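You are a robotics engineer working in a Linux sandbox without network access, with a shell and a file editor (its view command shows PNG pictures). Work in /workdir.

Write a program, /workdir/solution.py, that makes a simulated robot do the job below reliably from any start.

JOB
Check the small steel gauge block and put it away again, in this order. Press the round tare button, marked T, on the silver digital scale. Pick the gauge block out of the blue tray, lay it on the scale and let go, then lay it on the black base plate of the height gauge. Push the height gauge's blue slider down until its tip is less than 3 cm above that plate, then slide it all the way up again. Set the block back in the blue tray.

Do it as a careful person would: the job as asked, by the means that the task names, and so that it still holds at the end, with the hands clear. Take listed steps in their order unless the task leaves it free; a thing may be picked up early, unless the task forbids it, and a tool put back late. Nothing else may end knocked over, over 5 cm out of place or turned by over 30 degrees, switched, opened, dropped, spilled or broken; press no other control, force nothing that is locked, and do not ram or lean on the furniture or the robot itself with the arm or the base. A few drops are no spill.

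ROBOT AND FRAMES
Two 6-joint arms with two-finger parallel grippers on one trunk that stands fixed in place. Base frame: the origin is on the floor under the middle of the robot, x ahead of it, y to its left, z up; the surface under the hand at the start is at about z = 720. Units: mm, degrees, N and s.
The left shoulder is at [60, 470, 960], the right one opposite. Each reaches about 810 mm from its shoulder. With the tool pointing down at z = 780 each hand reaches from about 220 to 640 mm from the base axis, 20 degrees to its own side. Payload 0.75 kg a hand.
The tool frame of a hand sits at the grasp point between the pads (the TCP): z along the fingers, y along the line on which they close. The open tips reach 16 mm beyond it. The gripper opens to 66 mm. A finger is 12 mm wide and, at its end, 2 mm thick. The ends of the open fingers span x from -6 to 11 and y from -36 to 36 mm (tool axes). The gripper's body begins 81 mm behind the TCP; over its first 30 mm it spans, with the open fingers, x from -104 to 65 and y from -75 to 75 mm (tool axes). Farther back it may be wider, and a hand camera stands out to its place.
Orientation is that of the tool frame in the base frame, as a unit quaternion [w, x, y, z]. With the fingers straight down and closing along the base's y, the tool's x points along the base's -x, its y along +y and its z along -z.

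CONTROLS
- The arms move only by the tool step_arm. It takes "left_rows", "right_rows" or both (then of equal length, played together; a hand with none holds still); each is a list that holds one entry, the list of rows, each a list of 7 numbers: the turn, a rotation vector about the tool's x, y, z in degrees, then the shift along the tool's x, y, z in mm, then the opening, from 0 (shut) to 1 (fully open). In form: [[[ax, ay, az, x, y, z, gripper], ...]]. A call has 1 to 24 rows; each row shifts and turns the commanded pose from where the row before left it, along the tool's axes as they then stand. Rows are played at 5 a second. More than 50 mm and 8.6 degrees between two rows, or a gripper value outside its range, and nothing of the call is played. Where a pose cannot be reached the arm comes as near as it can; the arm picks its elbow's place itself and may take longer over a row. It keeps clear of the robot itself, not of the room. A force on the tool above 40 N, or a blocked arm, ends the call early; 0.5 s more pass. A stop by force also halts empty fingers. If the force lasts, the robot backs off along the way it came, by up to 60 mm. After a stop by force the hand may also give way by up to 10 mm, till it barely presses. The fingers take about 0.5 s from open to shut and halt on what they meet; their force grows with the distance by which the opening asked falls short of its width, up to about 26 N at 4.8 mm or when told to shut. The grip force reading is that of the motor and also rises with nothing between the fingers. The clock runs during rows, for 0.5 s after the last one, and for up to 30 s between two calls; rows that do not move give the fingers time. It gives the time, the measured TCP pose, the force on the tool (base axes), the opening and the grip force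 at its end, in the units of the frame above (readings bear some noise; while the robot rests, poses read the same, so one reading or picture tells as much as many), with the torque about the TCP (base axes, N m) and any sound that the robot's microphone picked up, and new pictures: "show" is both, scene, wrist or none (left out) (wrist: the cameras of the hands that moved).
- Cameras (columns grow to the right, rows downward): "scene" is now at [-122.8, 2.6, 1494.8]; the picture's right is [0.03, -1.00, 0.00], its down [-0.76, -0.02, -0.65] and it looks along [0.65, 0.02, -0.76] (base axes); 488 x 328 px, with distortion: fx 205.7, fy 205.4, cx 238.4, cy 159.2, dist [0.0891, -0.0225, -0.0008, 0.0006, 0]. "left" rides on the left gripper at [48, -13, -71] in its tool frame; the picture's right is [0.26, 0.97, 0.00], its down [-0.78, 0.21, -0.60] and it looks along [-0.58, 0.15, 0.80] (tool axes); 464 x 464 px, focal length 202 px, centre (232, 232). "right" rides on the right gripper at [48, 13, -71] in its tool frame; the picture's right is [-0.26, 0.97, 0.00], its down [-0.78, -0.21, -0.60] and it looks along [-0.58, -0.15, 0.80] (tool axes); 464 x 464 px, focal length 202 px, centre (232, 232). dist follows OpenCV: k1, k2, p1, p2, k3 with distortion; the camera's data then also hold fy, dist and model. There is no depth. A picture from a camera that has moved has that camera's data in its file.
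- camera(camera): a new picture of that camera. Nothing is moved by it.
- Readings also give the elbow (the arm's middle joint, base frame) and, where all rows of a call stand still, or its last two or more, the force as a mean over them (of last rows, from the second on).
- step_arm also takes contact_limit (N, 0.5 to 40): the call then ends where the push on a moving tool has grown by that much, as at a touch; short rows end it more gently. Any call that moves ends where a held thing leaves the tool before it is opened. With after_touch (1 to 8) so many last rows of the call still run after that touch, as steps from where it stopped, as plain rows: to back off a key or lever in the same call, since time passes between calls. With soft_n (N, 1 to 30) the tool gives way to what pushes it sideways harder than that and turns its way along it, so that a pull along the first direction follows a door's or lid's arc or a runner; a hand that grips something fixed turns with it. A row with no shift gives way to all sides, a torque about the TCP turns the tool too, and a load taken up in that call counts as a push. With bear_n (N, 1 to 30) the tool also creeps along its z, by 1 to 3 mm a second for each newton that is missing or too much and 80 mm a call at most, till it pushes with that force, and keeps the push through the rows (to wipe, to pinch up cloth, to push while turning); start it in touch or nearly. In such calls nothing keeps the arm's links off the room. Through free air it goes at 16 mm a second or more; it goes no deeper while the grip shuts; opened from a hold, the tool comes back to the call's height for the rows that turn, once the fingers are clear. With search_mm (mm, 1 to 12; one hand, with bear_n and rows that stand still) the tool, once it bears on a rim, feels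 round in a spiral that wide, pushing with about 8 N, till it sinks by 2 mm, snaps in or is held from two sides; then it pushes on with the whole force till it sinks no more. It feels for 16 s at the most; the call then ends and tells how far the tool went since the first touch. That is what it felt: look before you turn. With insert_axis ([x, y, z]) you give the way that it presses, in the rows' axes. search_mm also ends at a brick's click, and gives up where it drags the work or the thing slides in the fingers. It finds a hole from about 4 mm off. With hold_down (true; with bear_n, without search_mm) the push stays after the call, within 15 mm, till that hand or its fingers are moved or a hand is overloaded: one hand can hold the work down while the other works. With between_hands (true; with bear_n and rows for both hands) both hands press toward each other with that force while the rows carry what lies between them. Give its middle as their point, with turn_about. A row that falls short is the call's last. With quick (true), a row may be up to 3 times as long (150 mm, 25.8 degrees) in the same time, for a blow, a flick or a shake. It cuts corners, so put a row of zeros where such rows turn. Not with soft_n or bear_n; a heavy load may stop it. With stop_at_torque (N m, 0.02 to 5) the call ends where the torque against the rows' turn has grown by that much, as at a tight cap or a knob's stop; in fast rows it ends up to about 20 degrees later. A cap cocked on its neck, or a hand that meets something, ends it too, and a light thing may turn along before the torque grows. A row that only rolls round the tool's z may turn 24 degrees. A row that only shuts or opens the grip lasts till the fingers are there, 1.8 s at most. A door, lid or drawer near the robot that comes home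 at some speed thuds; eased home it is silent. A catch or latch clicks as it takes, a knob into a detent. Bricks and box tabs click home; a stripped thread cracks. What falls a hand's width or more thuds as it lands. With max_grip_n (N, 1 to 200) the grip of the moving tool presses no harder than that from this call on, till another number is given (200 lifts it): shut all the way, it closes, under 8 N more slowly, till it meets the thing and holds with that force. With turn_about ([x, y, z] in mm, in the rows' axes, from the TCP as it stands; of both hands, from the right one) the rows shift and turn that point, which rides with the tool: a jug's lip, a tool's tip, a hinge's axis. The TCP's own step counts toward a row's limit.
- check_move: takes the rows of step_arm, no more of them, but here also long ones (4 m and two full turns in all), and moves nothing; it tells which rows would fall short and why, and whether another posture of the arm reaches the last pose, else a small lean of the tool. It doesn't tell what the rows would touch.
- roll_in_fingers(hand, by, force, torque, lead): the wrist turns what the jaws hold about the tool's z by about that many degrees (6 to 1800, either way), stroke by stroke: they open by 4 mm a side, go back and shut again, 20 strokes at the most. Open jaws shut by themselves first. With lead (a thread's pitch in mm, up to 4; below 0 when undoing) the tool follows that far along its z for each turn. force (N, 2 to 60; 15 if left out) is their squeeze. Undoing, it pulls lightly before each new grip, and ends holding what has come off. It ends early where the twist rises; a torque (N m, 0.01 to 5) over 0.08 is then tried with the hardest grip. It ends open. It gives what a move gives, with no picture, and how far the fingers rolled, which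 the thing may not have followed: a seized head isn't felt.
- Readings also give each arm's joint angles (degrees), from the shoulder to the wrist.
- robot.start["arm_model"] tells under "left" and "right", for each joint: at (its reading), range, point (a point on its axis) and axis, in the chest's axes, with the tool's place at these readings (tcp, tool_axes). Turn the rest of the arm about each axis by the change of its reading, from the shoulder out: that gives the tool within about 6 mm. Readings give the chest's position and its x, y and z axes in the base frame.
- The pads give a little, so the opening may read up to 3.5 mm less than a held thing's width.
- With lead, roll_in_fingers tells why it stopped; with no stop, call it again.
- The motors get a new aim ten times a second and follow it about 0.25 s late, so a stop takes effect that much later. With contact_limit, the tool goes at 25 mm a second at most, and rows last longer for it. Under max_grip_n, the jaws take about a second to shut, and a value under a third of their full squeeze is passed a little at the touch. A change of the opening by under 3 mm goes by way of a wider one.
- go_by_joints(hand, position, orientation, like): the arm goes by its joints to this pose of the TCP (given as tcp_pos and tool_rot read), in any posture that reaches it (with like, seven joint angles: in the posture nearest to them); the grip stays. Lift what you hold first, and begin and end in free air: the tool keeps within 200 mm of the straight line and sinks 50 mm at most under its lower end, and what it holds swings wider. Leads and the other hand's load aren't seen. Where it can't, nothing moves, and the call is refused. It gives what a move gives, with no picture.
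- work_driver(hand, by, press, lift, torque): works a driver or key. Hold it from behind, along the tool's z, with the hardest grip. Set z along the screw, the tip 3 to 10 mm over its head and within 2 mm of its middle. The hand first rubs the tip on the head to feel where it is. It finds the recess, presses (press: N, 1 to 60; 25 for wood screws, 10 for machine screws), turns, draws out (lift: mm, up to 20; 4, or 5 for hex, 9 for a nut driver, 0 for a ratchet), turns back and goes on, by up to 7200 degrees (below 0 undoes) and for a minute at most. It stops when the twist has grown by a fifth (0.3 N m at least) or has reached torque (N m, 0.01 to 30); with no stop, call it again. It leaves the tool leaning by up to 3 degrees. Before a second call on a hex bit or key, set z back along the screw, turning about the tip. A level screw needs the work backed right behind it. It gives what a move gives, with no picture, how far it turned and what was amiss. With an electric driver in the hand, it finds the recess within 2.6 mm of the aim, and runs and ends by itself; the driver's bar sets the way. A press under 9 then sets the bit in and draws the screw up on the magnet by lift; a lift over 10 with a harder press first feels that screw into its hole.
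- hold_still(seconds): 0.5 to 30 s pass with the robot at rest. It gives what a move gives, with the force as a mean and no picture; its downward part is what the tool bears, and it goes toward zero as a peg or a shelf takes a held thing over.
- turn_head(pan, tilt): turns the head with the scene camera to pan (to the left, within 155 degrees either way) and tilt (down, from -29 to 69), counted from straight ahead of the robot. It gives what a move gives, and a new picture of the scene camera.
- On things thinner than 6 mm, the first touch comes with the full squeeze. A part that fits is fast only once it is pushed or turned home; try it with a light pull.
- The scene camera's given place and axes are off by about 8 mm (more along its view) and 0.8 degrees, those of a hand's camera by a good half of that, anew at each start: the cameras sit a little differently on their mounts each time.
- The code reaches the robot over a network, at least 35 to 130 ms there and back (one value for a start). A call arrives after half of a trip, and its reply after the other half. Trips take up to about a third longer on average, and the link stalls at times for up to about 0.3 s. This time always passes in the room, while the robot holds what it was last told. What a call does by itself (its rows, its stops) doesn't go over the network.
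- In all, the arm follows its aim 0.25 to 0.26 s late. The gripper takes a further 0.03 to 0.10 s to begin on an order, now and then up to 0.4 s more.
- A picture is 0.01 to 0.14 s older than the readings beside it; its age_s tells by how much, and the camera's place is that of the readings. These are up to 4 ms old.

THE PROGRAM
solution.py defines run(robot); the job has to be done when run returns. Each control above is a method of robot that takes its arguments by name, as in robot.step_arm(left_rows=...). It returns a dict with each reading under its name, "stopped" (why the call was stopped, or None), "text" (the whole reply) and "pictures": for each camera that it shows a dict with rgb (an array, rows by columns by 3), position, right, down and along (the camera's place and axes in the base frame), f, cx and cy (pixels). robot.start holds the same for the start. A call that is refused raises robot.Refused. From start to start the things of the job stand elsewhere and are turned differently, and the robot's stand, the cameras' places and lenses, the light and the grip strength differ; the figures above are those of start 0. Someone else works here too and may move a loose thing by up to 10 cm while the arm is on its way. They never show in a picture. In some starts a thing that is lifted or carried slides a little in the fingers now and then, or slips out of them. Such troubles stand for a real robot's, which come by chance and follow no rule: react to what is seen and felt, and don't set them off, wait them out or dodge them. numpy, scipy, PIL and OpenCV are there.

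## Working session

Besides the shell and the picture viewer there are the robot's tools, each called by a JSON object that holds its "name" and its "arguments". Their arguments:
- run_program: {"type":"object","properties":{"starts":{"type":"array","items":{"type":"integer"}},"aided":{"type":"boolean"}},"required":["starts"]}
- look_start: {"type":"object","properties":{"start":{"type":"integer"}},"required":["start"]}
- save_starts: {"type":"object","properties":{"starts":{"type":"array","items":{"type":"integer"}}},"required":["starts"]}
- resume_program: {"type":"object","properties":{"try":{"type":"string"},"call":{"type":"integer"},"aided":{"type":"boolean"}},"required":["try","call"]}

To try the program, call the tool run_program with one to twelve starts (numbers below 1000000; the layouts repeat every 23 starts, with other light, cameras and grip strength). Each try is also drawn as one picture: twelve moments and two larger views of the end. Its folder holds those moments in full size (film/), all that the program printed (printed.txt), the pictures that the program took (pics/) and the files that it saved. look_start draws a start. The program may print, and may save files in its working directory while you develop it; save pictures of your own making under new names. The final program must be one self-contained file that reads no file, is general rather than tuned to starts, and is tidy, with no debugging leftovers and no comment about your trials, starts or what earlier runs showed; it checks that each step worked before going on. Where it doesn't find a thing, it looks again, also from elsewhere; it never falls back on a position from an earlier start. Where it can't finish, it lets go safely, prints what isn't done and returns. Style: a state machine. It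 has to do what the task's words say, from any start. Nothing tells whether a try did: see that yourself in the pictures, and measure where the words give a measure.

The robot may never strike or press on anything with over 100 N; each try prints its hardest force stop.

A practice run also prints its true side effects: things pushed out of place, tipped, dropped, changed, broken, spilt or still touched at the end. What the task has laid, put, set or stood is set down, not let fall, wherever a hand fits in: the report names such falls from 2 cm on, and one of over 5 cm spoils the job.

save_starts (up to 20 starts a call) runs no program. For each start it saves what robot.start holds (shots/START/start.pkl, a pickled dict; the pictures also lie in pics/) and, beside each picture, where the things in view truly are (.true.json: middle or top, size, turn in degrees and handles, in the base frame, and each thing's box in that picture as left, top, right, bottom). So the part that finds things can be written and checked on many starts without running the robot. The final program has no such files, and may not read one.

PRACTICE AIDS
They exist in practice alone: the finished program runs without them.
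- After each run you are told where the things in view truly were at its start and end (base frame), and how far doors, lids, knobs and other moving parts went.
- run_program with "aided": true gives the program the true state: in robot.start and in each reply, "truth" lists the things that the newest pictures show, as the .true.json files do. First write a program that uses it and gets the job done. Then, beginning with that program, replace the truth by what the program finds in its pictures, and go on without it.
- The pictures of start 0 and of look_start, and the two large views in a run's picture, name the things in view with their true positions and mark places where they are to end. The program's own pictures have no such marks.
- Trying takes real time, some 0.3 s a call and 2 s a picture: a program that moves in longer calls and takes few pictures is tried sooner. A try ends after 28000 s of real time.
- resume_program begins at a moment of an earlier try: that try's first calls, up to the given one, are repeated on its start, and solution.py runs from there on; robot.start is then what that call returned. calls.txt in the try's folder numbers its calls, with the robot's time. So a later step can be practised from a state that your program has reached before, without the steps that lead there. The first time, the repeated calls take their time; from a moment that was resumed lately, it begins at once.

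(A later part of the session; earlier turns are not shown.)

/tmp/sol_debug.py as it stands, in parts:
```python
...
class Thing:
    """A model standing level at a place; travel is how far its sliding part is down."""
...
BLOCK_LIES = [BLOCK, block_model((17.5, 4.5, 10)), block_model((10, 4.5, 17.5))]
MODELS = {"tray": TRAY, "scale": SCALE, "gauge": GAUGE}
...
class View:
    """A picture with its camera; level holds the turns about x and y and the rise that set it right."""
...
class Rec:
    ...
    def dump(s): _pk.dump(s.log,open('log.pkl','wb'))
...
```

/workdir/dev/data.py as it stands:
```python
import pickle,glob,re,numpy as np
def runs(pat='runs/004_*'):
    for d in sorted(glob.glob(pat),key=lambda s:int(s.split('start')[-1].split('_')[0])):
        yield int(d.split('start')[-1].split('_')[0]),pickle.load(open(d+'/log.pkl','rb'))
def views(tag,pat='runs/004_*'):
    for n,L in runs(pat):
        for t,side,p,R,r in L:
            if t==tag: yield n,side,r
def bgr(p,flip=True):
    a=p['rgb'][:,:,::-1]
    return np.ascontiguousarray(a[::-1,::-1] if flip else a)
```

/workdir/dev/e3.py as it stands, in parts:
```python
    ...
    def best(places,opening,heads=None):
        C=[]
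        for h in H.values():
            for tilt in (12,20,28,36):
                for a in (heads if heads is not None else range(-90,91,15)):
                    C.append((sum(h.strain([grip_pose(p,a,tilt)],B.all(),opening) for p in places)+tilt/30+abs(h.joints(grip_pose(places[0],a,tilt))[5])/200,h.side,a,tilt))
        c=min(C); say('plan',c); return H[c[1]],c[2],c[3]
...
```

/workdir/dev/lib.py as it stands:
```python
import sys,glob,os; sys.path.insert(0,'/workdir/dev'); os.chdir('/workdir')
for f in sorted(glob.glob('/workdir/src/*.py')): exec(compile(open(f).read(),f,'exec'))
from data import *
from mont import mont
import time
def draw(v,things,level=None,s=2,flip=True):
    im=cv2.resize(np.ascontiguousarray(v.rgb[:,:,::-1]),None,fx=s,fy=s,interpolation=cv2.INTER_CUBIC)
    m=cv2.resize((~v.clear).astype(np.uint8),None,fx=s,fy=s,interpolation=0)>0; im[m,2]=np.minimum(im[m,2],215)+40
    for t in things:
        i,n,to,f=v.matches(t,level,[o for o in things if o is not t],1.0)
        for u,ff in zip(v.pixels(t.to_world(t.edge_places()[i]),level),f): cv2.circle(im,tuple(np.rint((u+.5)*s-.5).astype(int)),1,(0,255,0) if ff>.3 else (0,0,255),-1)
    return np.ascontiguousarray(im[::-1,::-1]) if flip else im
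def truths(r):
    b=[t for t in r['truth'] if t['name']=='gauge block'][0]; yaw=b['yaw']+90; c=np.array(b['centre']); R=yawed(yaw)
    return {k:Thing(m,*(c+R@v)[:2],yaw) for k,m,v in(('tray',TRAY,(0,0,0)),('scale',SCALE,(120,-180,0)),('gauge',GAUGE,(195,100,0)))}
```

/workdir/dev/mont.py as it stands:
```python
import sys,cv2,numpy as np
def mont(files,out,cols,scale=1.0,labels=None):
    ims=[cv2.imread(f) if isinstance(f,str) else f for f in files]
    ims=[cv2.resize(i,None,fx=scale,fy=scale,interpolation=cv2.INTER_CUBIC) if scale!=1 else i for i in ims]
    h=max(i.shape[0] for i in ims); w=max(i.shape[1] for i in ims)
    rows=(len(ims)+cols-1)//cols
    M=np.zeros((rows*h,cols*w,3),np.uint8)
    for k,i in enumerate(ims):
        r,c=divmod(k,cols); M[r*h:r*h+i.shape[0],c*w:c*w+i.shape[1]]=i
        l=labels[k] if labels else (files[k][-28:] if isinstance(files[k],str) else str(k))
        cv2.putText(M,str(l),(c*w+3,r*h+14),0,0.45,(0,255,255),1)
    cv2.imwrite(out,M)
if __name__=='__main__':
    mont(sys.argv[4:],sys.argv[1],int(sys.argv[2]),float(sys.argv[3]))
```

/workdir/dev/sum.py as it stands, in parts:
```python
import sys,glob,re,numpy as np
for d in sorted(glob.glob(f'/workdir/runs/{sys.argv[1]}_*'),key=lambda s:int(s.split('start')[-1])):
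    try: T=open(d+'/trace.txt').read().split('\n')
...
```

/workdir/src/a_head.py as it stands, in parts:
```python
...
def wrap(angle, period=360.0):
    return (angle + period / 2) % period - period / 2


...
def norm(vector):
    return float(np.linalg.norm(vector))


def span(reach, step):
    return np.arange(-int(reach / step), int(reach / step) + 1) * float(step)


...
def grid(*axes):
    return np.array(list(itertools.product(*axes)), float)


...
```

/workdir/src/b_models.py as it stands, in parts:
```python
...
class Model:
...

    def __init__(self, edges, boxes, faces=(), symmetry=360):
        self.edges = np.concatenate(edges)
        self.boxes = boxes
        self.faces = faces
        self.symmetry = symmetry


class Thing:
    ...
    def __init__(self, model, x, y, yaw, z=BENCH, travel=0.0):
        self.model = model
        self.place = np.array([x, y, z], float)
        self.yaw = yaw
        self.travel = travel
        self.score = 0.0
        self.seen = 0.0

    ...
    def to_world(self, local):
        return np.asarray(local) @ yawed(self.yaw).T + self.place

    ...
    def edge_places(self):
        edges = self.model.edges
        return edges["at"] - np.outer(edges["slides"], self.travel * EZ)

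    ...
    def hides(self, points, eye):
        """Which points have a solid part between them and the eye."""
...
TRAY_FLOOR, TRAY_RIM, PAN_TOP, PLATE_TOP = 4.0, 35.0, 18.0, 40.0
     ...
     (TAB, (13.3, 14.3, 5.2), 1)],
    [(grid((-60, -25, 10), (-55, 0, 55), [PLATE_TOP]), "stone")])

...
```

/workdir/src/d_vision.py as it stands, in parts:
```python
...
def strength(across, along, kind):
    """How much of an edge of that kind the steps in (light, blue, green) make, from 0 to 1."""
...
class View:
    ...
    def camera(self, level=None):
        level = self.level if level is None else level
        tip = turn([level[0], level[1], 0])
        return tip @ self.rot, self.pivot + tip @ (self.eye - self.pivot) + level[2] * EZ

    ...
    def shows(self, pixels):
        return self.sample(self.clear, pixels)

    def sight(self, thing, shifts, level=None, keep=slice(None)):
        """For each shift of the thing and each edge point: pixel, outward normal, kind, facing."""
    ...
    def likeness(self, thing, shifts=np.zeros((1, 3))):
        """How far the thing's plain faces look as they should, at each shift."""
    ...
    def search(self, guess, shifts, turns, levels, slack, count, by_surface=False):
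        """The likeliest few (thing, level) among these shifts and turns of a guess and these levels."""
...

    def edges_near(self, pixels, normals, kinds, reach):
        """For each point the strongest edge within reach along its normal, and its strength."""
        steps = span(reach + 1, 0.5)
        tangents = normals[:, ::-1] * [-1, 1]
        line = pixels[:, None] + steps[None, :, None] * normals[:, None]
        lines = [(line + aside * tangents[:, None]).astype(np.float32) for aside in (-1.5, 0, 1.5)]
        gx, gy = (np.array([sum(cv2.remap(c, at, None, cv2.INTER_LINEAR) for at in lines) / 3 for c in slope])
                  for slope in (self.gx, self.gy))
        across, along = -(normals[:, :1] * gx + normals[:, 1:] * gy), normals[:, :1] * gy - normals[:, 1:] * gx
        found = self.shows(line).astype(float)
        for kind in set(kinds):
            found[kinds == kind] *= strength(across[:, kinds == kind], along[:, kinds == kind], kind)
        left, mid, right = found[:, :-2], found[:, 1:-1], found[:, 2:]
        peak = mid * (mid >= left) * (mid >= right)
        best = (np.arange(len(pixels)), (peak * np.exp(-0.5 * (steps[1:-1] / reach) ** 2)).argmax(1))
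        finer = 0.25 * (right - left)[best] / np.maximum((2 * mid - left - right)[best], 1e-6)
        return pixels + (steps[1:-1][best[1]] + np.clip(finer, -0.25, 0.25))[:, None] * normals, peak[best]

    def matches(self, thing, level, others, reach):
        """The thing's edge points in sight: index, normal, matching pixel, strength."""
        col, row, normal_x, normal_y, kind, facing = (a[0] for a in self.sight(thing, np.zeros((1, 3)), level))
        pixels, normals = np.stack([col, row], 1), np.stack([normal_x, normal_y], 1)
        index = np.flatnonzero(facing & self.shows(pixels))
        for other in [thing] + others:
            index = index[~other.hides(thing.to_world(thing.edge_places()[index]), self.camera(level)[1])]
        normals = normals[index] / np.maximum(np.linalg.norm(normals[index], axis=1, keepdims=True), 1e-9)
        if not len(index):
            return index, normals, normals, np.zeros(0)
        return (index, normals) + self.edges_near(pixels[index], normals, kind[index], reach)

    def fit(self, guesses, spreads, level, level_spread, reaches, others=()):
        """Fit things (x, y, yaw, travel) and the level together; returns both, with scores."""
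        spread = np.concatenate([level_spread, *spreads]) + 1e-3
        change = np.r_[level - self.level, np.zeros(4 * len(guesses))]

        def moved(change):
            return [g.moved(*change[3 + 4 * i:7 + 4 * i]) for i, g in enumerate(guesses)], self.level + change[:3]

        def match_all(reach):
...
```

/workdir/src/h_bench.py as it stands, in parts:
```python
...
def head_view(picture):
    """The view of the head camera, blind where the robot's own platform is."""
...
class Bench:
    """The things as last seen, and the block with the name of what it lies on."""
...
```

{"name": "run_program", "arguments": {"starts": [14,0,5,2,7,20]}}

```text
start 14: the program ran to its end; ended at 13 s after 5 calls; force stops 0; side effects: none; picture: runs/013_start14/film.png
truly, at the start (base frame, mm): digital scale tare button middle [245.0, -156.0, 739.0], slid to -0.0 (shut 0.0, open 2.0); gauge block middle [387.0, 34.0, 728.0], turned -135.0 degrees; digital scale pan top [358.0, -191.0, 738.0], turned -135.0 degrees; height gauge plate top [577.0, -14.0, 760.0], turned -135.0 degrees; gauge slider middle [636.0, -78.0, 908.0], slid to 1.5 (shut 0.0, open 90.0); parts tray top [387.0, 34.0, 724.0], turned -45.0 degrees; digital scale middle [345.0, -178.0, 729.0], turned -135.0 degrees; parts tray middle [387.0, 34.0, 737.0], turned -45.0 degrees; aluminium blank middle [398.0, -380.0, 732.0], turned -132.0 degrees; chip brush middle [575.0, -238.0, 728.0], turned -129.0 degrees
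truly, at the end (base frame, mm): gauge block middle [387.0, 34.0, 728.0], turned -135.0 degrees; digital scale pan top [358.0, -191.0, 738.0], turned -135.0 degrees; height gauge plate top [577.0, -14.0, 760.0], turned -135.0 degrees; gauge slider middle [636.0, -78.0, 908.0], slid to 1.5 (shut 0.0, open 90.0); parts tray top [387.0, 34.0, 724.0], turned -45.0 degrees; milled part middle [317.0, -546.0, 732.0], turned -139.0 degrees; aluminium blank middle [398.0, -380.0, 732.0], turned -132.0 degrees
truly, parts that move: digital scale tare button slides from 0 (shut) to 2 (open) mm: -0 at the start, -0 to -0 on the way, -0 at the end; gauge slider slides from 0 (shut) to 90 (open) mm: 1.5 at the start, 1.5 to 1.5 on the way, 1.5 at the end
Could not press the tare button: no hand can get at the tare button.
Could not press the tare button: no hand can get at the tare button.
Could not press the tare button: no hand can get at the tare button.
Could not press the tare button: no hand can get at the tare button.
Could not press the tare button: no hand can get at the tare button.
Could not press the tare button: no hand can get at the tare button.
Could not press the tare button: no hand can get at the tare button.
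Not done: press the tare button; lay the block on the scale; lay the block on the base plate; push the slider down; slide the slider up; set the block back in the tray; take the hands away.

start 0: the program ran to its end; ended at 303 s after 166 calls; force stops 0; side effects: none; picture: runs/013_start0/film.png
truly, at the start (base frame, mm): digital scale tare button middle [432.0, -85.0, 739.0], slid to -0.0 (shut 0.0, open 2.0); gauge block middle [398.0, 150.0, 728.0], turned -90.0 degrees; digital scale pan top [536.0, -30.0, 738.0], turned -90.0 degrees; height gauge plate top [566.0, 250.0, 760.0], turned -90.0 degrees; gauge slider middle [653.0, 247.0, 908.0], slid to 1.5 (shut 0.0, open 90.0); parts tray top [398.0, 150.0, 724.0], turned 0.0 degrees; parts tray middle [398.0, 150.0, 737.0], turned 0.0 degrees; height gauge middle [593.0, 250.0, 858.0], turned -90.0 degrees; digital scale middle [518.0, -30.0, 729.0], turned -90.0 degrees
truly, at the end (base frame, mm): digital scale tare button middle [437.0, -86.0, 739.0], slid to -0.0 (shut 0.0, open 2.0); gauge block middle [517.0, 15.0, 742.0], turned -137.0 degrees; digital scale pan top [540.0, -30.0, 738.0], turned -90.0 degrees; height gauge plate top [566.0, 250.0, 760.0], turned -90.0 degrees; gauge slider middle [653.0, 247.0, 908.0], slid to 1.5 (shut 0.0, open 90.0); parts tray top [398.0, 150.0, 724.0], turned 0.0 degrees
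truly, parts that move: digital scale tare button slides from 0 (shut) to 2 (open) mm: -0 at the start, -0 to 1.6 on the way, -0 at the end; gauge slider slides from 0 (shut) to 90 (open) mm: 1.5 at the start, 1.5 to 1.5 on the way, 1.5 at the end
Could not check where the block lies: the block lies beside its place.
Could not pick up the block: the fingers did not get a proper hold.
Could not pick up the block: the fingers did not get a proper hold.
Could not pick up the block: the fingers did not get a proper hold.
Could not pick up the block: the fingers did not get a proper hold.
Could not pick up the block: the fingers did not get a proper hold.
Could not pick up the block: the fingers did not get a proper hold.
Not done: lay the block on the scale; lay the block on the base plate; push the slider down; slide the slider up; set the block back in the tray; take the hands away.

start 5: the program ran to its end; ended at 476 s after 178 calls; force stops 0; side effects: none; picture: runs/013_start5/film.png
truly, at the start (base frame, mm): digital scale tare button middle [322.0, -371.0, 739.0], slid to -0.0 (shut 0.0, open 2.0); gauge block middle [464.0, -181.0, 728.0], turned -135.0 degrees; digital scale pan top [434.0, -406.0, 738.0], turned -135.0 degrees; height gauge plate top [653.0, -229.0, 760.0], turned -135.0 degrees; gauge slider middle [713.0, -293.0, 908.0], slid to 1.5 (shut 0.0, open 90.0); parts tray top [464.0, -181.0, 724.0], turned -45.0 degrees; milled part middle [735.0, 571.0, 946.0], turned -135.0 degrees; digital scale middle [422.0, -393.0, 729.0], turned -135.0 degrees; milled part middle [819.0, 486.0, 976.0], turned -135.0 degrees
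truly, at the end (base frame, mm): digital scale tare button middle [322.0, -371.0, 739.0], slid to -0.0 (shut 0.0, open 2.0); gauge block middle [601.0, -234.0, 764.0], turned -50.0 degrees; digital scale pan top [434.0, -406.0, 738.0], turned -135.0 degrees; height gauge plate top [653.0, -229.0, 760.0], turned -135.0 degrees; gauge slider middle [713.0, -293.0, 827.0], slid to 82.5 (shut 0.0, open 90.0); parts tray top [464.0, -181.0, 724.0], turned -45.0 degrees; digital scale middle [422.0, -393.0, 729.0], turned -135.0 degrees; aluminium blank middle [475.0, -595.0, 732.0], turned -132.0 degrees
truly, parts that move: digital scale tare button slides from 0 (shut) to 2 (open) mm: -0 at the start, -0 to 2 on the way, -0 at the end; gauge slider slides from 0 (shut) to 90 (open) mm: 1.5 at the start, 1.5 to 82.5 on the way, 82.5 at the end
Could not push the slider down: the slider did not show.
Could not push the slider down: the gauge was not where it had been.
Could not push the slider down: the gauge was not where it had been.
Could not push the slider down: the gauge was not where it had been.
Could not push the slider down: the gauge was not where it had been.
Could not push the slider down: the gauge was not where it had been.
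Could not push the slider down: the gauge was not where it had been.
Not done: push the slider down; slide the slider up; set the block back in the tray; take the hands away.

start 2: the program ran to its end; ended at 298 s after 162 calls; force stops 0; side effects: none; picture: runs/013_start2/film.png
truly, at the start (base frame, mm): digital scale tare button middle [450.0, -35.0, 739.0], slid to -0.0 (shut 0.0, open 2.0); gauge block middle [416.0, 200.0, 728.0], turned -90.0 degrees; digital scale pan top [554.0, 20.0, 738.0], turned -90.0 degrees; height gauge plate top [584.0, 300.0, 760.0], turned -90.0 degrees; gauge slider middle [671.0, 297.0, 908.0], slid to 1.5 (shut 0.0, open 90.0); parts tray top [416.0, 200.0, 724.0], turned 0.0 degrees; digital scale middle [536.0, 20.0, 729.0], turned -90.0 degrees; parts tray middle [416.0, 200.0, 737.0], turned 0.0 degrees
truly, at the end (base frame, mm): digital scale tare button middle [448.0, -34.0, 739.0], slid to -0.0 (shut 0.0, open 2.0); gauge block middle [530.0, 40.0, 742.0], turned -132.0 degrees; digital scale pan top [552.0, 20.0, 738.0], turned -91.0 degrees; height gauge plate top [584.0, 300.0, 760.0], turned -90.0 degrees; gauge slider middle [671.0, 297.0, 908.0], slid to 1.5 (shut 0.0, open 90.0); parts tray top [416.0, 200.0, 724.0], turned 0.0 degrees
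truly, parts that move: digital scale tare button slides from 0 (shut) to 2 (open) mm: -0 at the start, -0 to 1.1 on the way, -0 at the end; gauge slider slides from 0 (shut) to 90 (open) mm: 1.5 at the start, 1.5 to 1.5 on the way, 1.5 at the end
Could not check where the block lies: the block lies beside its place.
Could not pick up the block: something holds the fingers up.
Could not pick up the block: the fingers did not get a proper hold.
Could not pick up the block: the fingers did not get a proper hold.
Could not pick up the block: the fingers did not get a proper hold.
Could not pick up the block: the fingers did not get a proper hold.
Could not pick up the block: the fingers did not get a proper hold.
Not done: lay the block on the scale; lay the block on the base plate; push the slider down; slide the slider up; set the block back in the tray; take the hands away.

start 7: the program ran to its end; ended at 11 s after 5 calls; force stops 0; side effects: none; picture: runs/013_start7/film.png
truly, at the start (base frame, mm): digital scale tare button middle [334.0, -187.0, 739.0], slid to -0.0 (shut 0.0, open 2.0); gauge block middle [300.0, 48.0, 728.0], turned -90.0 degrees; digital scale pan top [438.0, -132.0, 738.0], turned -90.0 degrees; height gauge plate top [468.0, 148.0, 760.0], turned -90.0 degrees; gauge slider middle [555.0, 145.0, 908.0], slid to 1.5 (shut 0.0, open 90.0); parts tray top [300.0, 48.0, 724.0], turned 0.0 degrees; parts tray middle [300.0, 48.0, 737.0], turned 0.0 degrees; digital scale middle [420.0, -132.0, 729.0], turned -90.0 degrees; height gauge middle [495.0, 148.0, 858.0], turned -90.0 degrees
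truly, at the end (base frame, mm): digital scale tare button middle [334.0, -187.0, 739.0], slid to -0.0 (shut 0.0, open 2.0); gauge block middle [300.0, 48.0, 728.0], turned -90.0 degrees; digital scale pan top [438.0, -132.0, 738.0], turned -90.0 degrees; height gauge plate top [468.0, 148.0, 760.0], turned -90.0 degrees; gauge slider middle [555.0, 145.0, 908.0], slid to 1.5 (shut 0.0, open 90.0); parts tray top [300.0, 48.0, 724.0], turned 0.0 degrees; wiping cloth middle [505.0, 480.0, 730.0], turned -87.0 degrees
truly, parts that move: digital scale tare button slides from 0 (shut) to 2 (open) mm: -0 at the start, -0 to -0 on the way, -0 at the end; gauge slider slides from 0 (shut) to 90 (open) mm: 1.5 at the start, 1.5 to 1.5 on the way, 1.5 at the end
Could not press the tare button: no hand can get at the tare button.
Could not press the tare button: no hand can get at the tare button.
Could not press the tare button: no hand can get at the tare button.
Could not press the tare button: no hand can get at the tare button.
Could not press the tare button: no hand can get at the tare button.
Could not press the tare button: no hand can get at the tare button.
Could not press the tare button: no hand can get at the tare button.
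Not done: press the tare button; lay the block on the scale; lay the block on the base plate; push the slider down; slide the slider up; set the block back in the tray; take the hands away.

start 20: the program ran to its end; ended at 505 s after 184 calls; force stops 0; side effects: none; picture: runs/013_start20/film.png
truly, at the start (base frame, mm): digital scale tare button middle [324.0, -35.0, 739.0], slid to -0.0 (shut 0.0, open 2.0); gauge block middle [290.0, 200.0, 728.0], turned -90.0 degrees; digital scale pan top [428.0, 20.0, 738.0], turned -90.0 degrees; height gauge plate top [458.0, 300.0, 760.0], turned -90.0 degrees; gauge slider middle [545.0, 297.0, 908.0], slid to 1.5 (shut 0.0, open 90.0); parts tray top [290.0, 200.0, 724.0], turned 0.0 degrees; parts tray middle [290.0, 200.0, 737.0], turned 0.0 degrees; height gauge middle [485.0, 300.0, 858.0], turned -90.0 degrees; milled part middle [650.0, -260.0, 732.0], turned -94.0 degrees
truly, at the end (base frame, mm): digital scale tare button middle [324.0, -35.0, 739.0], slid to -0.0 (shut 0.0, open 2.0); gauge block middle [422.0, 277.0, 764.0], turned -130.0 degrees; digital scale pan top [428.0, 20.0, 738.0], turned -90.0 degrees; gauge slider middle [545.0, 297.0, 833.0], slid to 75.8 (shut 0.0, open 90.0); parts tray top [290.0, 200.0, 724.0], turned 0.0 degrees; height gauge middle [485.0, 300.0, 858.0], turned -90.0 degrees
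truly, parts that move: digital scale tare button slides from 0 (shut) to 2 (open) mm: -0 at the start, -0 to 2 on the way, -0 at the end; gauge slider slides from 0 (shut) to 90 (open) mm: 1.5 at the start, 1.5 to 75.8 on the way, 75.8 at the end
Could not push the slider down: the slider did not show.
Could not push the slider down: the gauge did not show.
Could not push the slider down: the gauge did not show.
Could not push the slider down: the gauge was not where it had been.
Could not push the slider down: the gauge was not where it had been.
Could not push the slider down: the gauge did not show.
Could not push the slider down: the gauge did not show.
Not done: push the slider down; slide the slider up; set the block back in the tray; take the hands away.
```

```bash
cd /workdir; python dev/sum.py 013 all | cut -c1-600; for s in 14 7; do grep -v '#' runs/013_start$s/trace.txt | head -6; done; python dev/mont.py v/m.jpg 2 0.8 runs/013_start14/02ov.jpg runs/013_start7/02ov.jpg
```

```text
013_start0 303s |find 01ov.68 02ov.56 03ov.46 |tare 04sv.7 05tr.7 06tr.65 s+0 |pick |seek 07sv.68 08fb.71 09sv.62 10fb.68 11tr.7 12tr.66 s-0n |lay 13sv.67 s-0 |check 14sv.69 15fbX 16fb.47 !!the block lies beside its place!! |pick 17sv.68 18fb.55 19tr.53 20tr.52 s+1 !!the fingers did not get a proper hold!! |pick 21sv.65 22fb.59 23tr.6 24tr.66 s-2n !!the fingers did not get a proper hold!! |pick 25sv.66 26fb.6 27tr.6 28tr.66 s-0n !!the fingers did not get a proper hold!! |pick 29sv.66 30fb.6 31tr.58 32tr.66 s-1n !!the fingers did not get a proper hold!! |pick 33sv.66 34fb.6 35tr.56 36tr.66 s+0n
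013_start2 298s |find 01ov.61 02ov.54 03ov.48 |tare 04sv.69 05tr.72 06tr.64 s+1 |pick |seek 07sv.69 08fb.72 09sv.65 10fb.7 11tr.73 12tr.68 s+1n |lay 13sv.76 s+1 |check 14sv.78 15fbX 16fb.55 !!the block lies beside its place!! |pick 17sv.75 18fb.55 19tr.51 20tr.45 s+4 !!something holds the fingers up!! |pick 21sv.74 22fb.53 23tr.54 24tr.68 s-0n !!the fingers did not get a proper hold!! |pick 25sv.75 26fb.6 27tr.54 28tr.53 s+2 !!the fingers did not get a proper hold!! |pick 29sv.74 30fb.57 31tr.52 32tr.64 s+0n !!the fingers did not get a proper hold!! |pick 33sv.74 34fb.54 35tr.53 36tr.63 s-4n !
013_start5 476s |find 01ov.56 02ovX 03ov.53 04ovX 05ov.48 |tare 06sv.68 07tr.67 08tr.63 s-2 |pick |seek 09sv.68 10fb.69 11sv.65 12fb.74 13tr.73 14tr.72 s-0n |lay 15sv.69 s+3 |check 16sv.73 17fb.53 |pick 18sv.73 19fb.53 20tr.67 21tr.63 s+0n |lay 22sv.57 s+2 |check 23sv.57 24fb.73 |DN 25sv.57 26sl.56 27sl.52 28sl.47 29slX !!the slider did not show!! |DN 30svX 31svX 32ovX 33ovX 34ov.39 !!the gauge was not where it had been!! |DN 35svX 36svX 37ovX 38ovX 39ov.39 !!the gauge was not where it had been!! |DN 40svX 41svX 42ovX 43ovX 44ov.39 !!the gauge was not where it had been!! |DN 45svX 46svX 47ovX 
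013_start7 9s |find 01ov.67 02ov.51 03ov.46 |tare !!no hand can get at the tare button!! |tare !!no hand can get at the tare button!! |tare !!no hand can get at the tare button!! |tare !!no hand can get at the tare button!! |tare !!no hand can get at the tare button!! |tare !!no hand can get at the tare button!! |tare !!no hand can get at the tare button!!
013_start14 10s |find 01ov.7 02ov.47 03ov.5 |tare !!no hand can get at the tare button!! |tare !!no hand can get at the tare button!! |tare !!no hand can get at the tare button!! |tare !!no hand can get at the tare button!! |tare !!no hand can get at the tare button!! |tare !!no hand can get at the tare button!! |tare !!no hand can get at the tare button!!
013_start20 505s |find 01ov.72 02ov.54 03ov.48 |tare 04sv.68 05tr.66 06tr.66 s-1 |pick |seek 07sv.68 08fb.72 09sv.6 10fb.69 11tr.74 12tr.73 s-2n |lay 13sv.74 s+3 |check 14sv.76 15fb.71 |pick 16sv.71 17fb.48 18tr.55 19tr.59 s-1n |lay 20sv.59 s+4 |check 21sv.6 22fb.73 |DN 23sv.55 24sl.55 25sl.53 26sl.49 27slX !!the slider did not show!! |DN 28svX 29svX 30ovX 31ovX 32ovX 33ovX 34ovX 35ovX !!the gauge did not show!! |DN 36svX 37svX 38ovX 39ovX 40ovX 41ovX 42ovX 43ovX !!the gauge did not show!! |DN 44svX 45svX 46ovX 47ov.37 !!the gauge was not where it had been!! |DN 48svX 49svX 50ovX 51ov.39 !!the
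== find 0 call 0
  01ov OK tray 0.7 0.77 [379.5, 20.5, 720.0] 135.67 0.0 lv [0.0, 0.0, 0.0]  2.7s
  02ov OK scale 0.47 0.3 [234.7, 193.5, 720.0] 47.48 0.0 lv [0.0, 0.0, 0.0]  3.4s
  03ov OK gauge 0.5 0.72 [592.6, -42.3, 720.0] 314.85 0.0 lv [0.0, 0.0, 0.0]  3.3s
== tare 1 call 5
!! no hand can get at the tare button
== find 0 call 0
  01ov OK tray 0.67 0.57 [306.7, 45.1, 720.0] 0.79 0.0 lv [0.0, 0.0, 0.0]  3.2s
  02ov OK scale 0.51 0.39 [287.9, 187.8, 720.0] 0.22 0.0 lv [0.0, 0.0, 0.0]  3.7s
  03ov OK gauge 0.46 0.71 [501.4, 152.1, 720.0] 360.82 0.0 lv [0.0, 0.0, 0.0]  3.6s
== tare 1 call 5
!! no hand can get at the tare button
```

View /workdir/v/m.jpg

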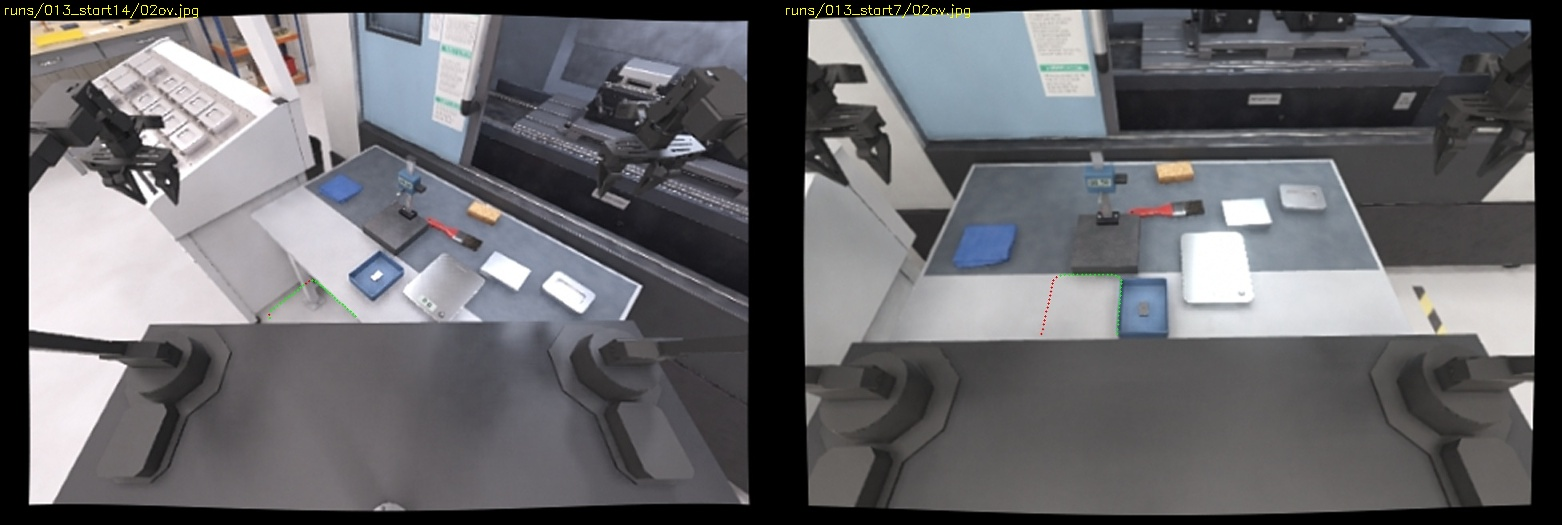

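```bash
cd /workdir; python dev/mont.py v/m.jpg 3 0.62 runs/013_start0/15fb.jpg runs/013_start2/15fb.jpg runs/013_start20/17fb.jpg runs/013_start5/29sl.jpg runs/013_start20/27sl.jpg runs/013_start20/28sv.jpg
```

```text
(no output)
```

View /workdir/v/m.jpg

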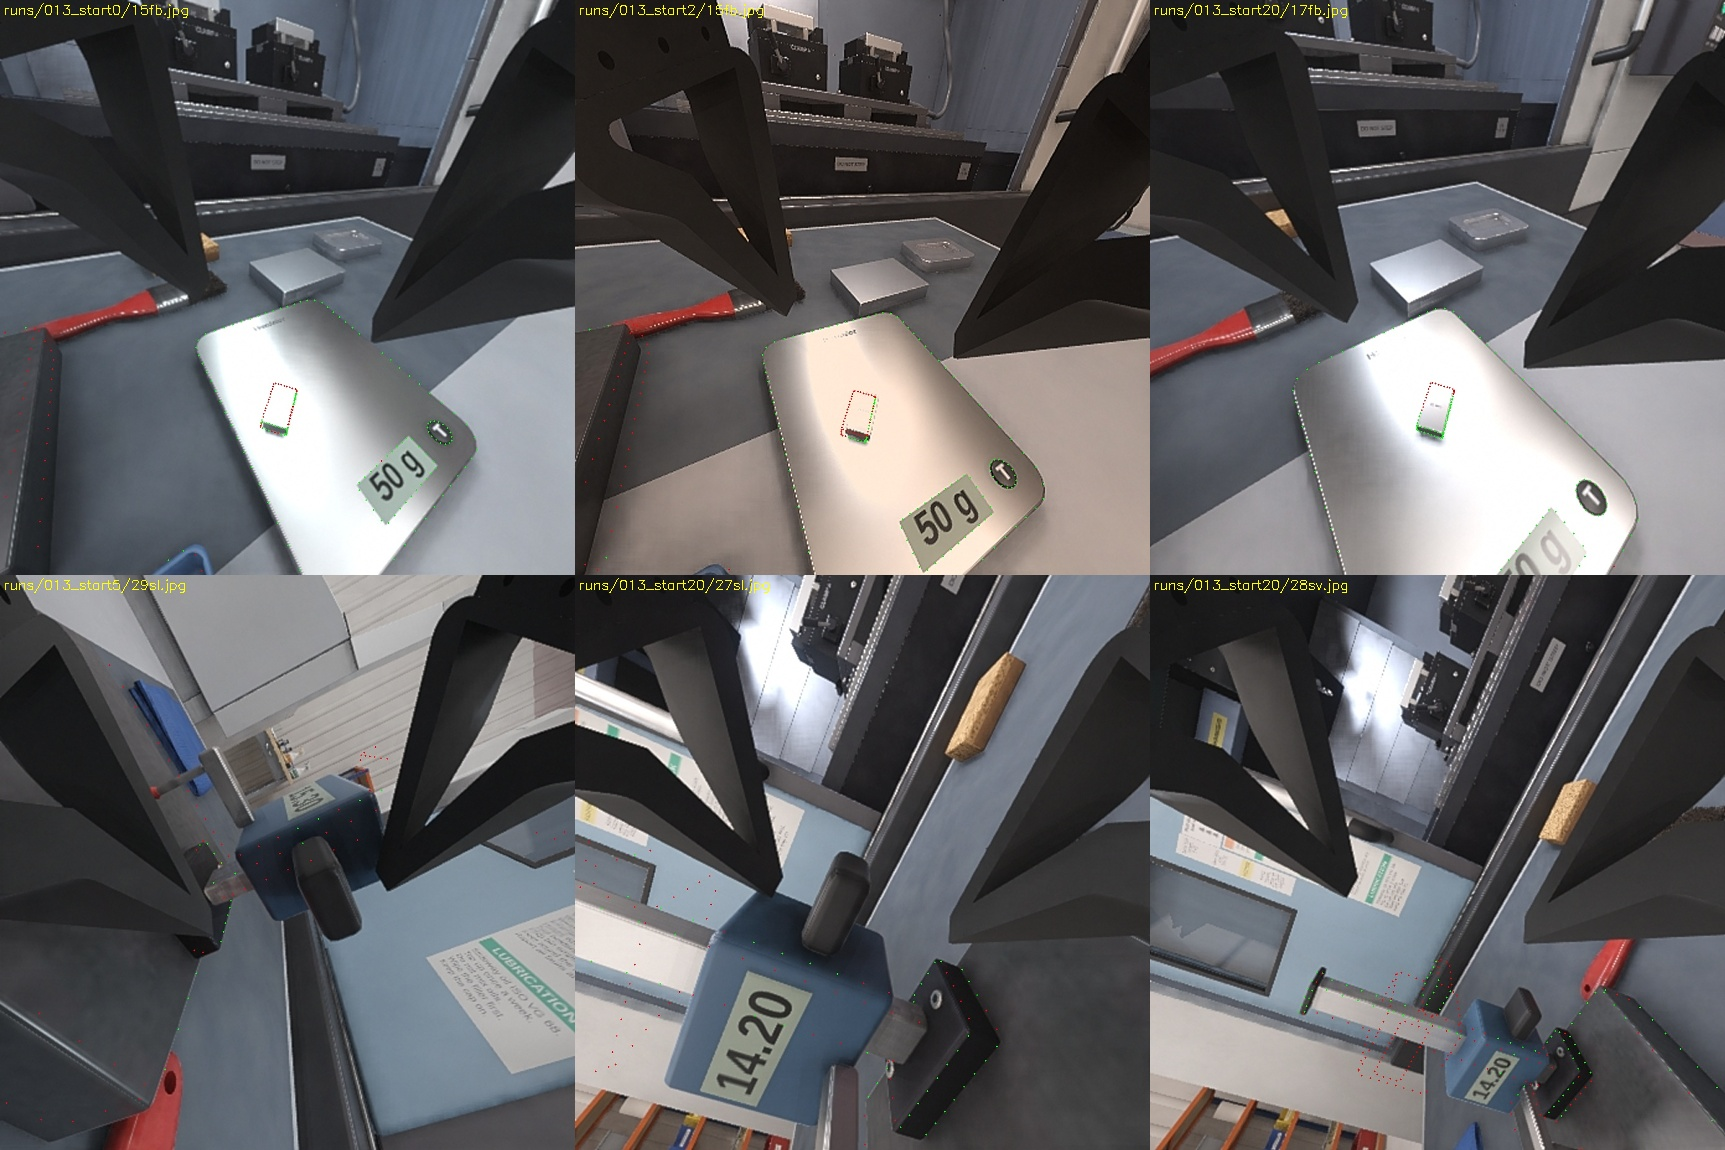

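```bash
cd /workdir; cat >> dev/lib.py <<'E'
def dec(e):
    if e is None: return None
    m=MODELS[e[0]] if e[0] in MODELS else BLOCK_LIES[e[0]]
    return Thing(m,e[1],e[2],e[4],e[3],e[5])
def load(pat,kinds=None,tags=None):
    for d in sorted(glob.glob('/workdir/runs/'+pat)):
        if not os.path.exists(d+'/views.pkl'): continue
        for r in pickle.load(open(d+'/views.pkl','rb')):
            if (kinds and r['tag'][-2:] not in kinds) or (tags and r['tag'] not in tags): continue
            r['name']=os.path.basename(d).replace('start','')+'/'+r['tag']; yield r
def mk(r):
    h,w=r['rgb'].shape[:2]; clear=np.unpackbits(r['clear'])[:h*w].reshape(h,w)>0
    v=View(dict(rgb=r['rgb'],f=r['f'],cx=r['centre'][0]+.5,cy=r['centre'][1]+.5),r['rot'],r['eye'],r['pivot'],~clear); v.level=r['level'].copy()
    b=Bench(); b.things={k:dec(e) for k,e in r['things'].items()}; b.block=dec(r['block']); b.support=r['support']
    return v,b
def sheet(ims,cols,out='/workdir/v/m.jpg',names=None):
    ims=[i.copy() for i in ims]
    for i,n in zip(ims,names or []): cv2.putText(i,n,(3,14),0,0.5,(0,255,255),1)
    H=max(i.shape[0] for i in ims);W=max(i.shape[1] for i in ims)
    ims=[np.pad(i,((0,H-i.shape[0]),(0,W-i.shape[1]),(0,0))) for i in ims]
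    while len(ims)%cols: ims.append(np.zeros_like(ims[0]))
    cv2.imwrite(out,np.vstack([np.hstack(ims[i:i+cols]) for i in range(0,len(ims),cols)]))
E
cat dev/sc1.py; cat dev/ba2.py; sed -n 1,52p dev/pm.py | cut -c1-220
```

```text
from lib import *
for n,s,r in views('scene'):
    p=r['pictures']['scene']; eye=np.array(p['position'])
    v=View(p,np.array([p['right'],p['down'],p['along']]).T,eye,eye); T=truths(r); o=f'{n:2d}'
    for k,m in (('tray',TRAY),('scale',SCALE),('gauge',GAUGE)):
        t0=time.time()
        sh=grid(np.arange(200,900,14),span(750,14),[0])
        c=v.search(Thing(m,0,0,0),sh,np.arange(0,m.symmetry,10),[np.zeros(3)],2,12,True)
        F=[v.fit([g],[(20,20,10,0)],l,(.5,.5,8),(4,3,2,1.5,1))[0][0] for g,l in c]
        for f in F: f.score*=v.likeness(f)[0]
        ok=[norm(f.place-T[k].place)<40 and abs(wrap(f.yaw-T[k].yaw,m.symmetry))<10 for f in F]
        good=max([(f.score,i) for i,(f,a) in enumerate(zip(F,ok)) if a],default=(0,-1)); bad=max([(f.score,norm(f.place-T[k].place)) for f,a in zip(F,ok) if not a],default=(0,0))
        o+=f' | {k} {good[0]:.2f} #{ok.index(True) if any(ok) else -1} bad {bad[0]:.2f}@{bad[1]:3.0f} e{(F[good[1]].place-T[k].place)[:2].round()} {time.time()-t0:.1f}s'
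    print(o)
from pm import *
import time
name=sys.argv[1]
tags={'tray':['tray_far','tray_near','gauge_high'],'scale':['scale_far','btn_mid','btn_near','pan_far'],'gauge':['gauge_far','gauge_high','tray_far','plate_far','scale_far']}[name]
fix={'tray':['tx'],'scale':['hx','z'],'gauge':['ex']}[name]
p=dict(P0[name]); M={k:build(k,q) for k,q in P0.items()}; S=[]
for tag in tags:
    for n,s,r in views(tag):
        t0=time.time(); v=wview(n,s,r); T=truths(r,M); b=locate(v,T[name]); v.strengths=None; v.maps={}
        if b and b[0].score>.42 and b[0].seen>.25: S.append([v,*b,n,tag,T[name]])
print(len(S),'views',round(time.time()-t0,1),'s each')
keys=[k for k in p if k not in fix]
for reach in (4,3,2,2,1.5,1.5,1.5):
    m0=build(name,p); dX=[]
    for k in keys:
        m1=build(name,{**p,k:p[k]+.01})
        dX.append((m1.edges['at']-m0.edges['at'])/.01 if len(m1.edges)==len(m0.edges) else 0*m0.edges['at'])
    H=np.eye(len(keys))*.1; g=np.zeros(len(keys))
    for e in S:
        v,t,lv=e[:3]; t.model=m0; (t,),lv=v.fit([t],[(30,30,8,0)],lv,(4,4,15),(reach,reach)); e[1:3]=t,lv
        i,N,to,f=v.matches(t,lv,[],reach); X=t.edge_places()[i]
        ms=lambda t,lv,X:((v.pixels(t.to_world(X),lv)-to)*N).sum(1)
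        r0=ms(t,lv,X)
        Jp=np.array([(ms(t,lv,X+.1*d[i])-r0)/.1 for d in dX]).T
        Jc=np.array([(ms(t.moved(*(.01*a[:3])),lv+.01*a[3:],X)-r0)/.01 for a in np.eye(6)]).T
        w=f/(1+(r0/(.4*reach))**2)**2
        A=Jc.T@(Jc*w[:,None])+1e-3*np.eye(6); B=Jp.T@(Jc*w[:,None]); K=B@np.linalg.inv(A)
        H+=Jp.T@(Jp*w[:,None])-K@B.T; g+=Jp.T@(w*r0)-K@(Jc.T@(w*r0))
    d=-np.linalg.solve(H,g)
    for k,x in zip(keys,d): p[k]+=x
print({k:round(float(x),1) for k,x in p.items()},np.mean([e[1].score for e in S]))
for n in (1,2,14): print(n,[(e[4],e[2].round(1).tolist(),(e[1].place-e[5].place)[:2].round().tolist(),round(float(e[1].yaw-e[5].yaw),1),round(float(e[1].score),2)) for e in S if e[3]==n])
# parametric models for measuring
import sys; sys.path.insert(0,'/workdir/dev')
for f in ['a_head','b_models','d_vision']: exec(open(f'/workdir/src/{f}.py').read())
from data import *
import fing1
P0=dict(
tray=dict(tx=72.5,ty=57.5,tr=8,bx=70,by=55,br=8,bz=1),
scale=dict(hx=110,hy=85,r=22,z=17.5,lx=-87,ly=0,lhx=14,lhy=32,kx=-86,ky=-55,kr=9,kz=21),
gauge=dict(sx=58,sz=189,shx=18,shy=33,shz=28,lz=195,lhy=26,lhz=10,fx=64,fhx=16,fhy=30,fz=54,cx=62,chx=7,chy=11,px=62,phx=12,phy=16,pz=273,phz=3,tx=60,ty=-47,tz=188,thx=13,thy=15,thz=5,ex=90,ey=85))
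def build(name,p,ref=None):
    g=type('P',(),p)
    if name=='tray':
        return Model([rim((0,0,35),g.tx,g.ty,g.tr,BLUE,7),rim((0,0,g.bz),g.bx,g.by,g.br,BLUE,9,-1)],
          [((s*71,0,17.5),(1.5,57.5,17.5),0) for s in(1,-1)]+[((0,s*56,17.5),(72.5,1.5,17.5),0) for s in(1,-1)]+[((0,0,2),(72,57,2),0)],180)
    if name=='scale':
        return Model([rim((0,0,g.z),g.hx,g.hy,g.r,ANY,11),mark((g.lx,g.ly,18),EX,EY,g.lhx,g.lhy,0,GREEN,6.2),mark((g.kx,g.ky,g.kz),EX,EY,g.kr,g.kr,g.kr,DARK,3.5)],[((0,0,9),(110,85,9),0)])
    if name=='gauge':
        return Model([cuboid((0,0,20),(g.ex,g.ey,20),ANY,13.1),rim((g.fx,0,g.fz),g.fhx,g.fhy,0,DARK,8),rim((g.fx,0,40),g.fhx,g.fhy,0,DARK,8,-1),
           cuboid((g.cx,0,162),(g.chx,g.chy,108),ANY,13)[-68:],cuboid((g.px,0,g.pz),(g.phx,g.phy,g.phz),DARK,8),
           sliding(cuboid((g.sx,0,g.sz),(g.shx,g.shy,g.shz),BLUE,7)),sliding(mark((g.sx-g.shx,0,g.lz),EZ,EY,g.lhz,g.lhy,0,PALE,5)),sliding(cuboid((g.tx,g.ty,g.tz),(g.thx,g.thy,g.thz),ANY,6))],
           [((0,0,20),(90,85,20),0),((g.fx,0,47),(g.fhx,g.fhy,7),0),((g.cx,0,160),(g.chx,g.chy,112),0),((g.sx,0,g.sz),(g.shx,g.shy,g.shz),1),((g.tx,g.ty,g.tz),(g.thx,g.thy,g.thz),1),((20,0,168),(20,5,5),1)])
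BLOCK=Model([cuboid((0,0,4.5),(17.5,10,4.5),ANY,2.5)],[((0,0,4.5),(17.5,10,4.5),0)],180)
MOUNTS=pickle.load(open('/workdir/dev/mounts.pkl','rb'))
def hull(w,s):
    h=w/2
    return [np.array([(x,s*(h+y),z) for x,y,z in pts]) for pts in ([(-1,-1,17),(11,-1,17),(11,3,17),(-26,4,-55),(-26,30,-55),(19,22,-28),(19,3,-28)],[(19,3,-24),(19,28,-24),(26,3,-42),(26,32,-42),(-26,4,-55),(-26,32,-55)
def wview(n,side,r):
    d=MOUNTS[n,side]; R,c=fing1.mount(side); R=turn(d[:3])@R; c=c+d[3:]
    q=r[side+'_tool_rot']; T=Rotation.from_quat([*q[1:],q[0]]).as_matrix(); p=np.array(r[side+'_tcp_pos'])
    m=np.zeros((464,464),np.uint8)
    for s in(1,-1):
        for H in hull(r[side+'_grip_width'],s):
            l=(H-c)@R; u=202*l[:,:2]/np.maximum(l[:,2:],2)+231.5
            cv2.fillConvexPoly(m,cv2.convexHull(u.astype(np.int32)),1)
    return View(r['pictures'][side],T@R,p+T@c,p,cv2.dilate(m,np.ones((5,5)))>0)
def truths(r,M):
    b=[t for t in r['truth'] if t['name']=='gauge block'][0]; yaw=b['yaw']+90; c=np.array(b['centre']); R=yawed(yaw)
    o={'tray':(0,0,0),'scale':(120,-180,0),'gauge':(195,100,0)}
    T={k:Thing(M[k],*(c+R@v)[:2],yaw) for k,v in o.items()}; T['block']=Thing(BLOCK,*c[:2],yaw,724); return T
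def draw(v,things,level=None,s=2,flip=True):
    im=cv2.resize(np.ascontiguousarray(v.rgb[:,:,::-1]),None,fx=s,fy=s,interpolation=cv2.INTER_CUBIC)
    m=cv2.resize((~v.clear).astype(np.uint8),None,fx=s,fy=s,interpolation=0)>0; im[m,2]=np.minimum(im[m,2],215)+40
    for t in things:
        i,n,to,f=v.matches(t,level,[o for o in things if o is not t],1.0)
        for u,ff in zip(v.pixels(t.to_world(t.edge_places()[i]),level),f): cv2.circle(im,tuple(np.rint((u+.5)*s-.5).astype(int)),1,(0,255,0) if ff>.3 else (0,0,255),-1)
    return np.ascontiguousarray(im[::-1,::-1]) if flip else im
def locate(v,t):
    best=None
    for g,l in v.search(t,grid(span(42,6),span(42,6),[0]),span(4,4),grid(span(3,3),span(3,3),[4]),4,4):
        (f,),lv=v.fit([g],[(30,30,8,0)],l,(4,4,15),(9,6,4,3,2,1.5))
        if best is None or f.score>best[0].score: best=f,lv
    return best
```

```bash
cd /workdir; python - <<'E'
def sub(f,a,b):
    s=open(f).read(); assert s.count(a)==1,(f,a,s.count(a)); open(f,'w').write(s.replace(a,b))
def between(f,a,b,new):
    s=open(f).read(); i=s.index(a); j=s.index(b,i); open(f,'w').write(s[:i]+new+s[j:])
V='src/d_vision.py'
between(V,'    def edges_near','        tangents =','''    def edges_near(self, pixels, normals, grain, kinds, reach):
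        """For each point the strongest edge within reach grains along its normal, and its strength."""
        steps = span(reach + 1, 0.5)
''')
sub(V,"line = pixels[:, None] + steps[None, :, None] * normals[:, None]","line = pixels[:, None] + steps[None, :, None] * (grain * normals)[:, None]")
sub(V,"return pixels + (steps[1:-1][best[1]] + np.clip(finer, -0.25, 0.25))[:, None] * normals, peak[best]",
      "return pixels + (steps[1:-1][best[1]] + np.clip(finer, -0.25, 0.25))[:, None] * grain * normals, peak[best]")
between(V,'    def matches','    def fit(','''    def matches(self, thing, level, others, reach):
        """The thing's edge points in sight: index, normal per grain, matching pixel, strength.

        A grain is a pixel, or close by as many pixels as the model's own error makes.
        """
        col, row, normal_x, normal_y, kind, facing = (a[0] for a in self.sight(thing, np.zeros((1, 3)), level))
        pixels, normals = np.stack([col, row], 1), np.stack([normal_x, normal_y], 1)
        points, eye = thing.to_world(thing.edge_places()), self.camera(level)[1]
        index = np.flatnonzero(facing & self.shows(pixels))
        for other in [thing] + others:
            index = index[~other.hides(points[index], eye)]
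        normals = normals[index] / np.maximum(np.linalg.norm(normals[index], axis=1, keepdims=True), 1e-9)
        if not len(index):
            return index, normals, normals, np.zeros(0)
        grain = np.maximum(thing.model.error * self.f / np.linalg.norm(points[index] - eye, axis=1, keepdims=True), 1)
        return (index, normals / grain) + self.edges_near(pixels[index], normals, grain, kind[index], reach)

''')
M='src/b_models.py'
sub(M,'''    def __init__(self, edges, boxes, faces=(), symmetry=360):''','''    def __init__(self, edges, boxes, faces=(), symmetry=360, error=0.0):''')
sub(M,'''        self.symmetry = symmetry
''','''        self.symmetry = symmetry
        self.error = error
''')
sub(M,'''[PLATE_TOP]), "stone")])''','''[PLATE_TOP]), "stone")], error=1.0)''')
E
cat > dev/ov1.py <<'E'
from lib import *
import json
def scenes():
    for n,s,r in views('scene'): yield f'4_{n}',head_view(r['pictures']['scene']),truths(r)
    def tr(n):
        T={}
        for f in glob.glob(f'shots/{n%23}/**/*.true.json',recursive=True):
            j=json.load(open(f))
            for t in (j if isinstance(j,list) else j.get('things',[])): T[t['name']]=t
        return truths({'truth':[T['gauge block']]})
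    last=None
    for r in load(sys.argv[2] if len(sys.argv)>2 else '0*',['ov']):
        key=(r['name'].split('/')[0],r['call'])
        if key==last or r['call']>12: continue
        last=key; yield r['name'],mk(r)[0],tr(int(key[0].split('_')[1]))
if __name__=='__main__':
  part=int(sys.argv[1]); out=[]
  for i,(name,v,T) in enumerate(scenes()):
    if i%2!=part: continue
    for k,m in MODELS.items():
        sh=grid(np.arange(170,900,14),span(800,14),[0])
        c=v.search(Thing(m,0,0,0),sh,np.arange(0,m.symmetry,10),[np.zeros(3)],2,12,True)
        for rank,(g,l) in enumerate(c):
            (f,),lv=v.fit([g],[(20,20,10,0)],l,(.5,.5,8),(4,3,2,1.5,1))
            idx,_,_,fo=v.matches(f,lv,[],1.0); col,row,_,_,_,facing=(a[0] for a in v.sight(f,np.zeros((1,3)),lv))
            blind=facing&~v.shows(np.stack([col,row],1))
            ok=norm(f.place-T[k].place)<35 and abs(wrap(f.yaw-T[k].yaw,m.symmetry))<10
            out.append(dict(name=name,k=k,rank=rank,ok=ok,d=norm(f.place-T[k].place),dy=wrap(f.yaw-T[k].yaw),idx=idx,found=fo,blind=np.flatnonzero(blind),like=v.likeness(f)[0],score=f.score,place=f.place))
  pickle.dump(out,open(f'/tmp/ov{part}.pkl','wb'))
E
cd dev; export OMP_NUM_THREADS=1; time (python ov1.py 0 & python ov1.py 1; wait)
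```

```text
real	2m21.708s
user	3m35.043s
sys	0m47.055s
```

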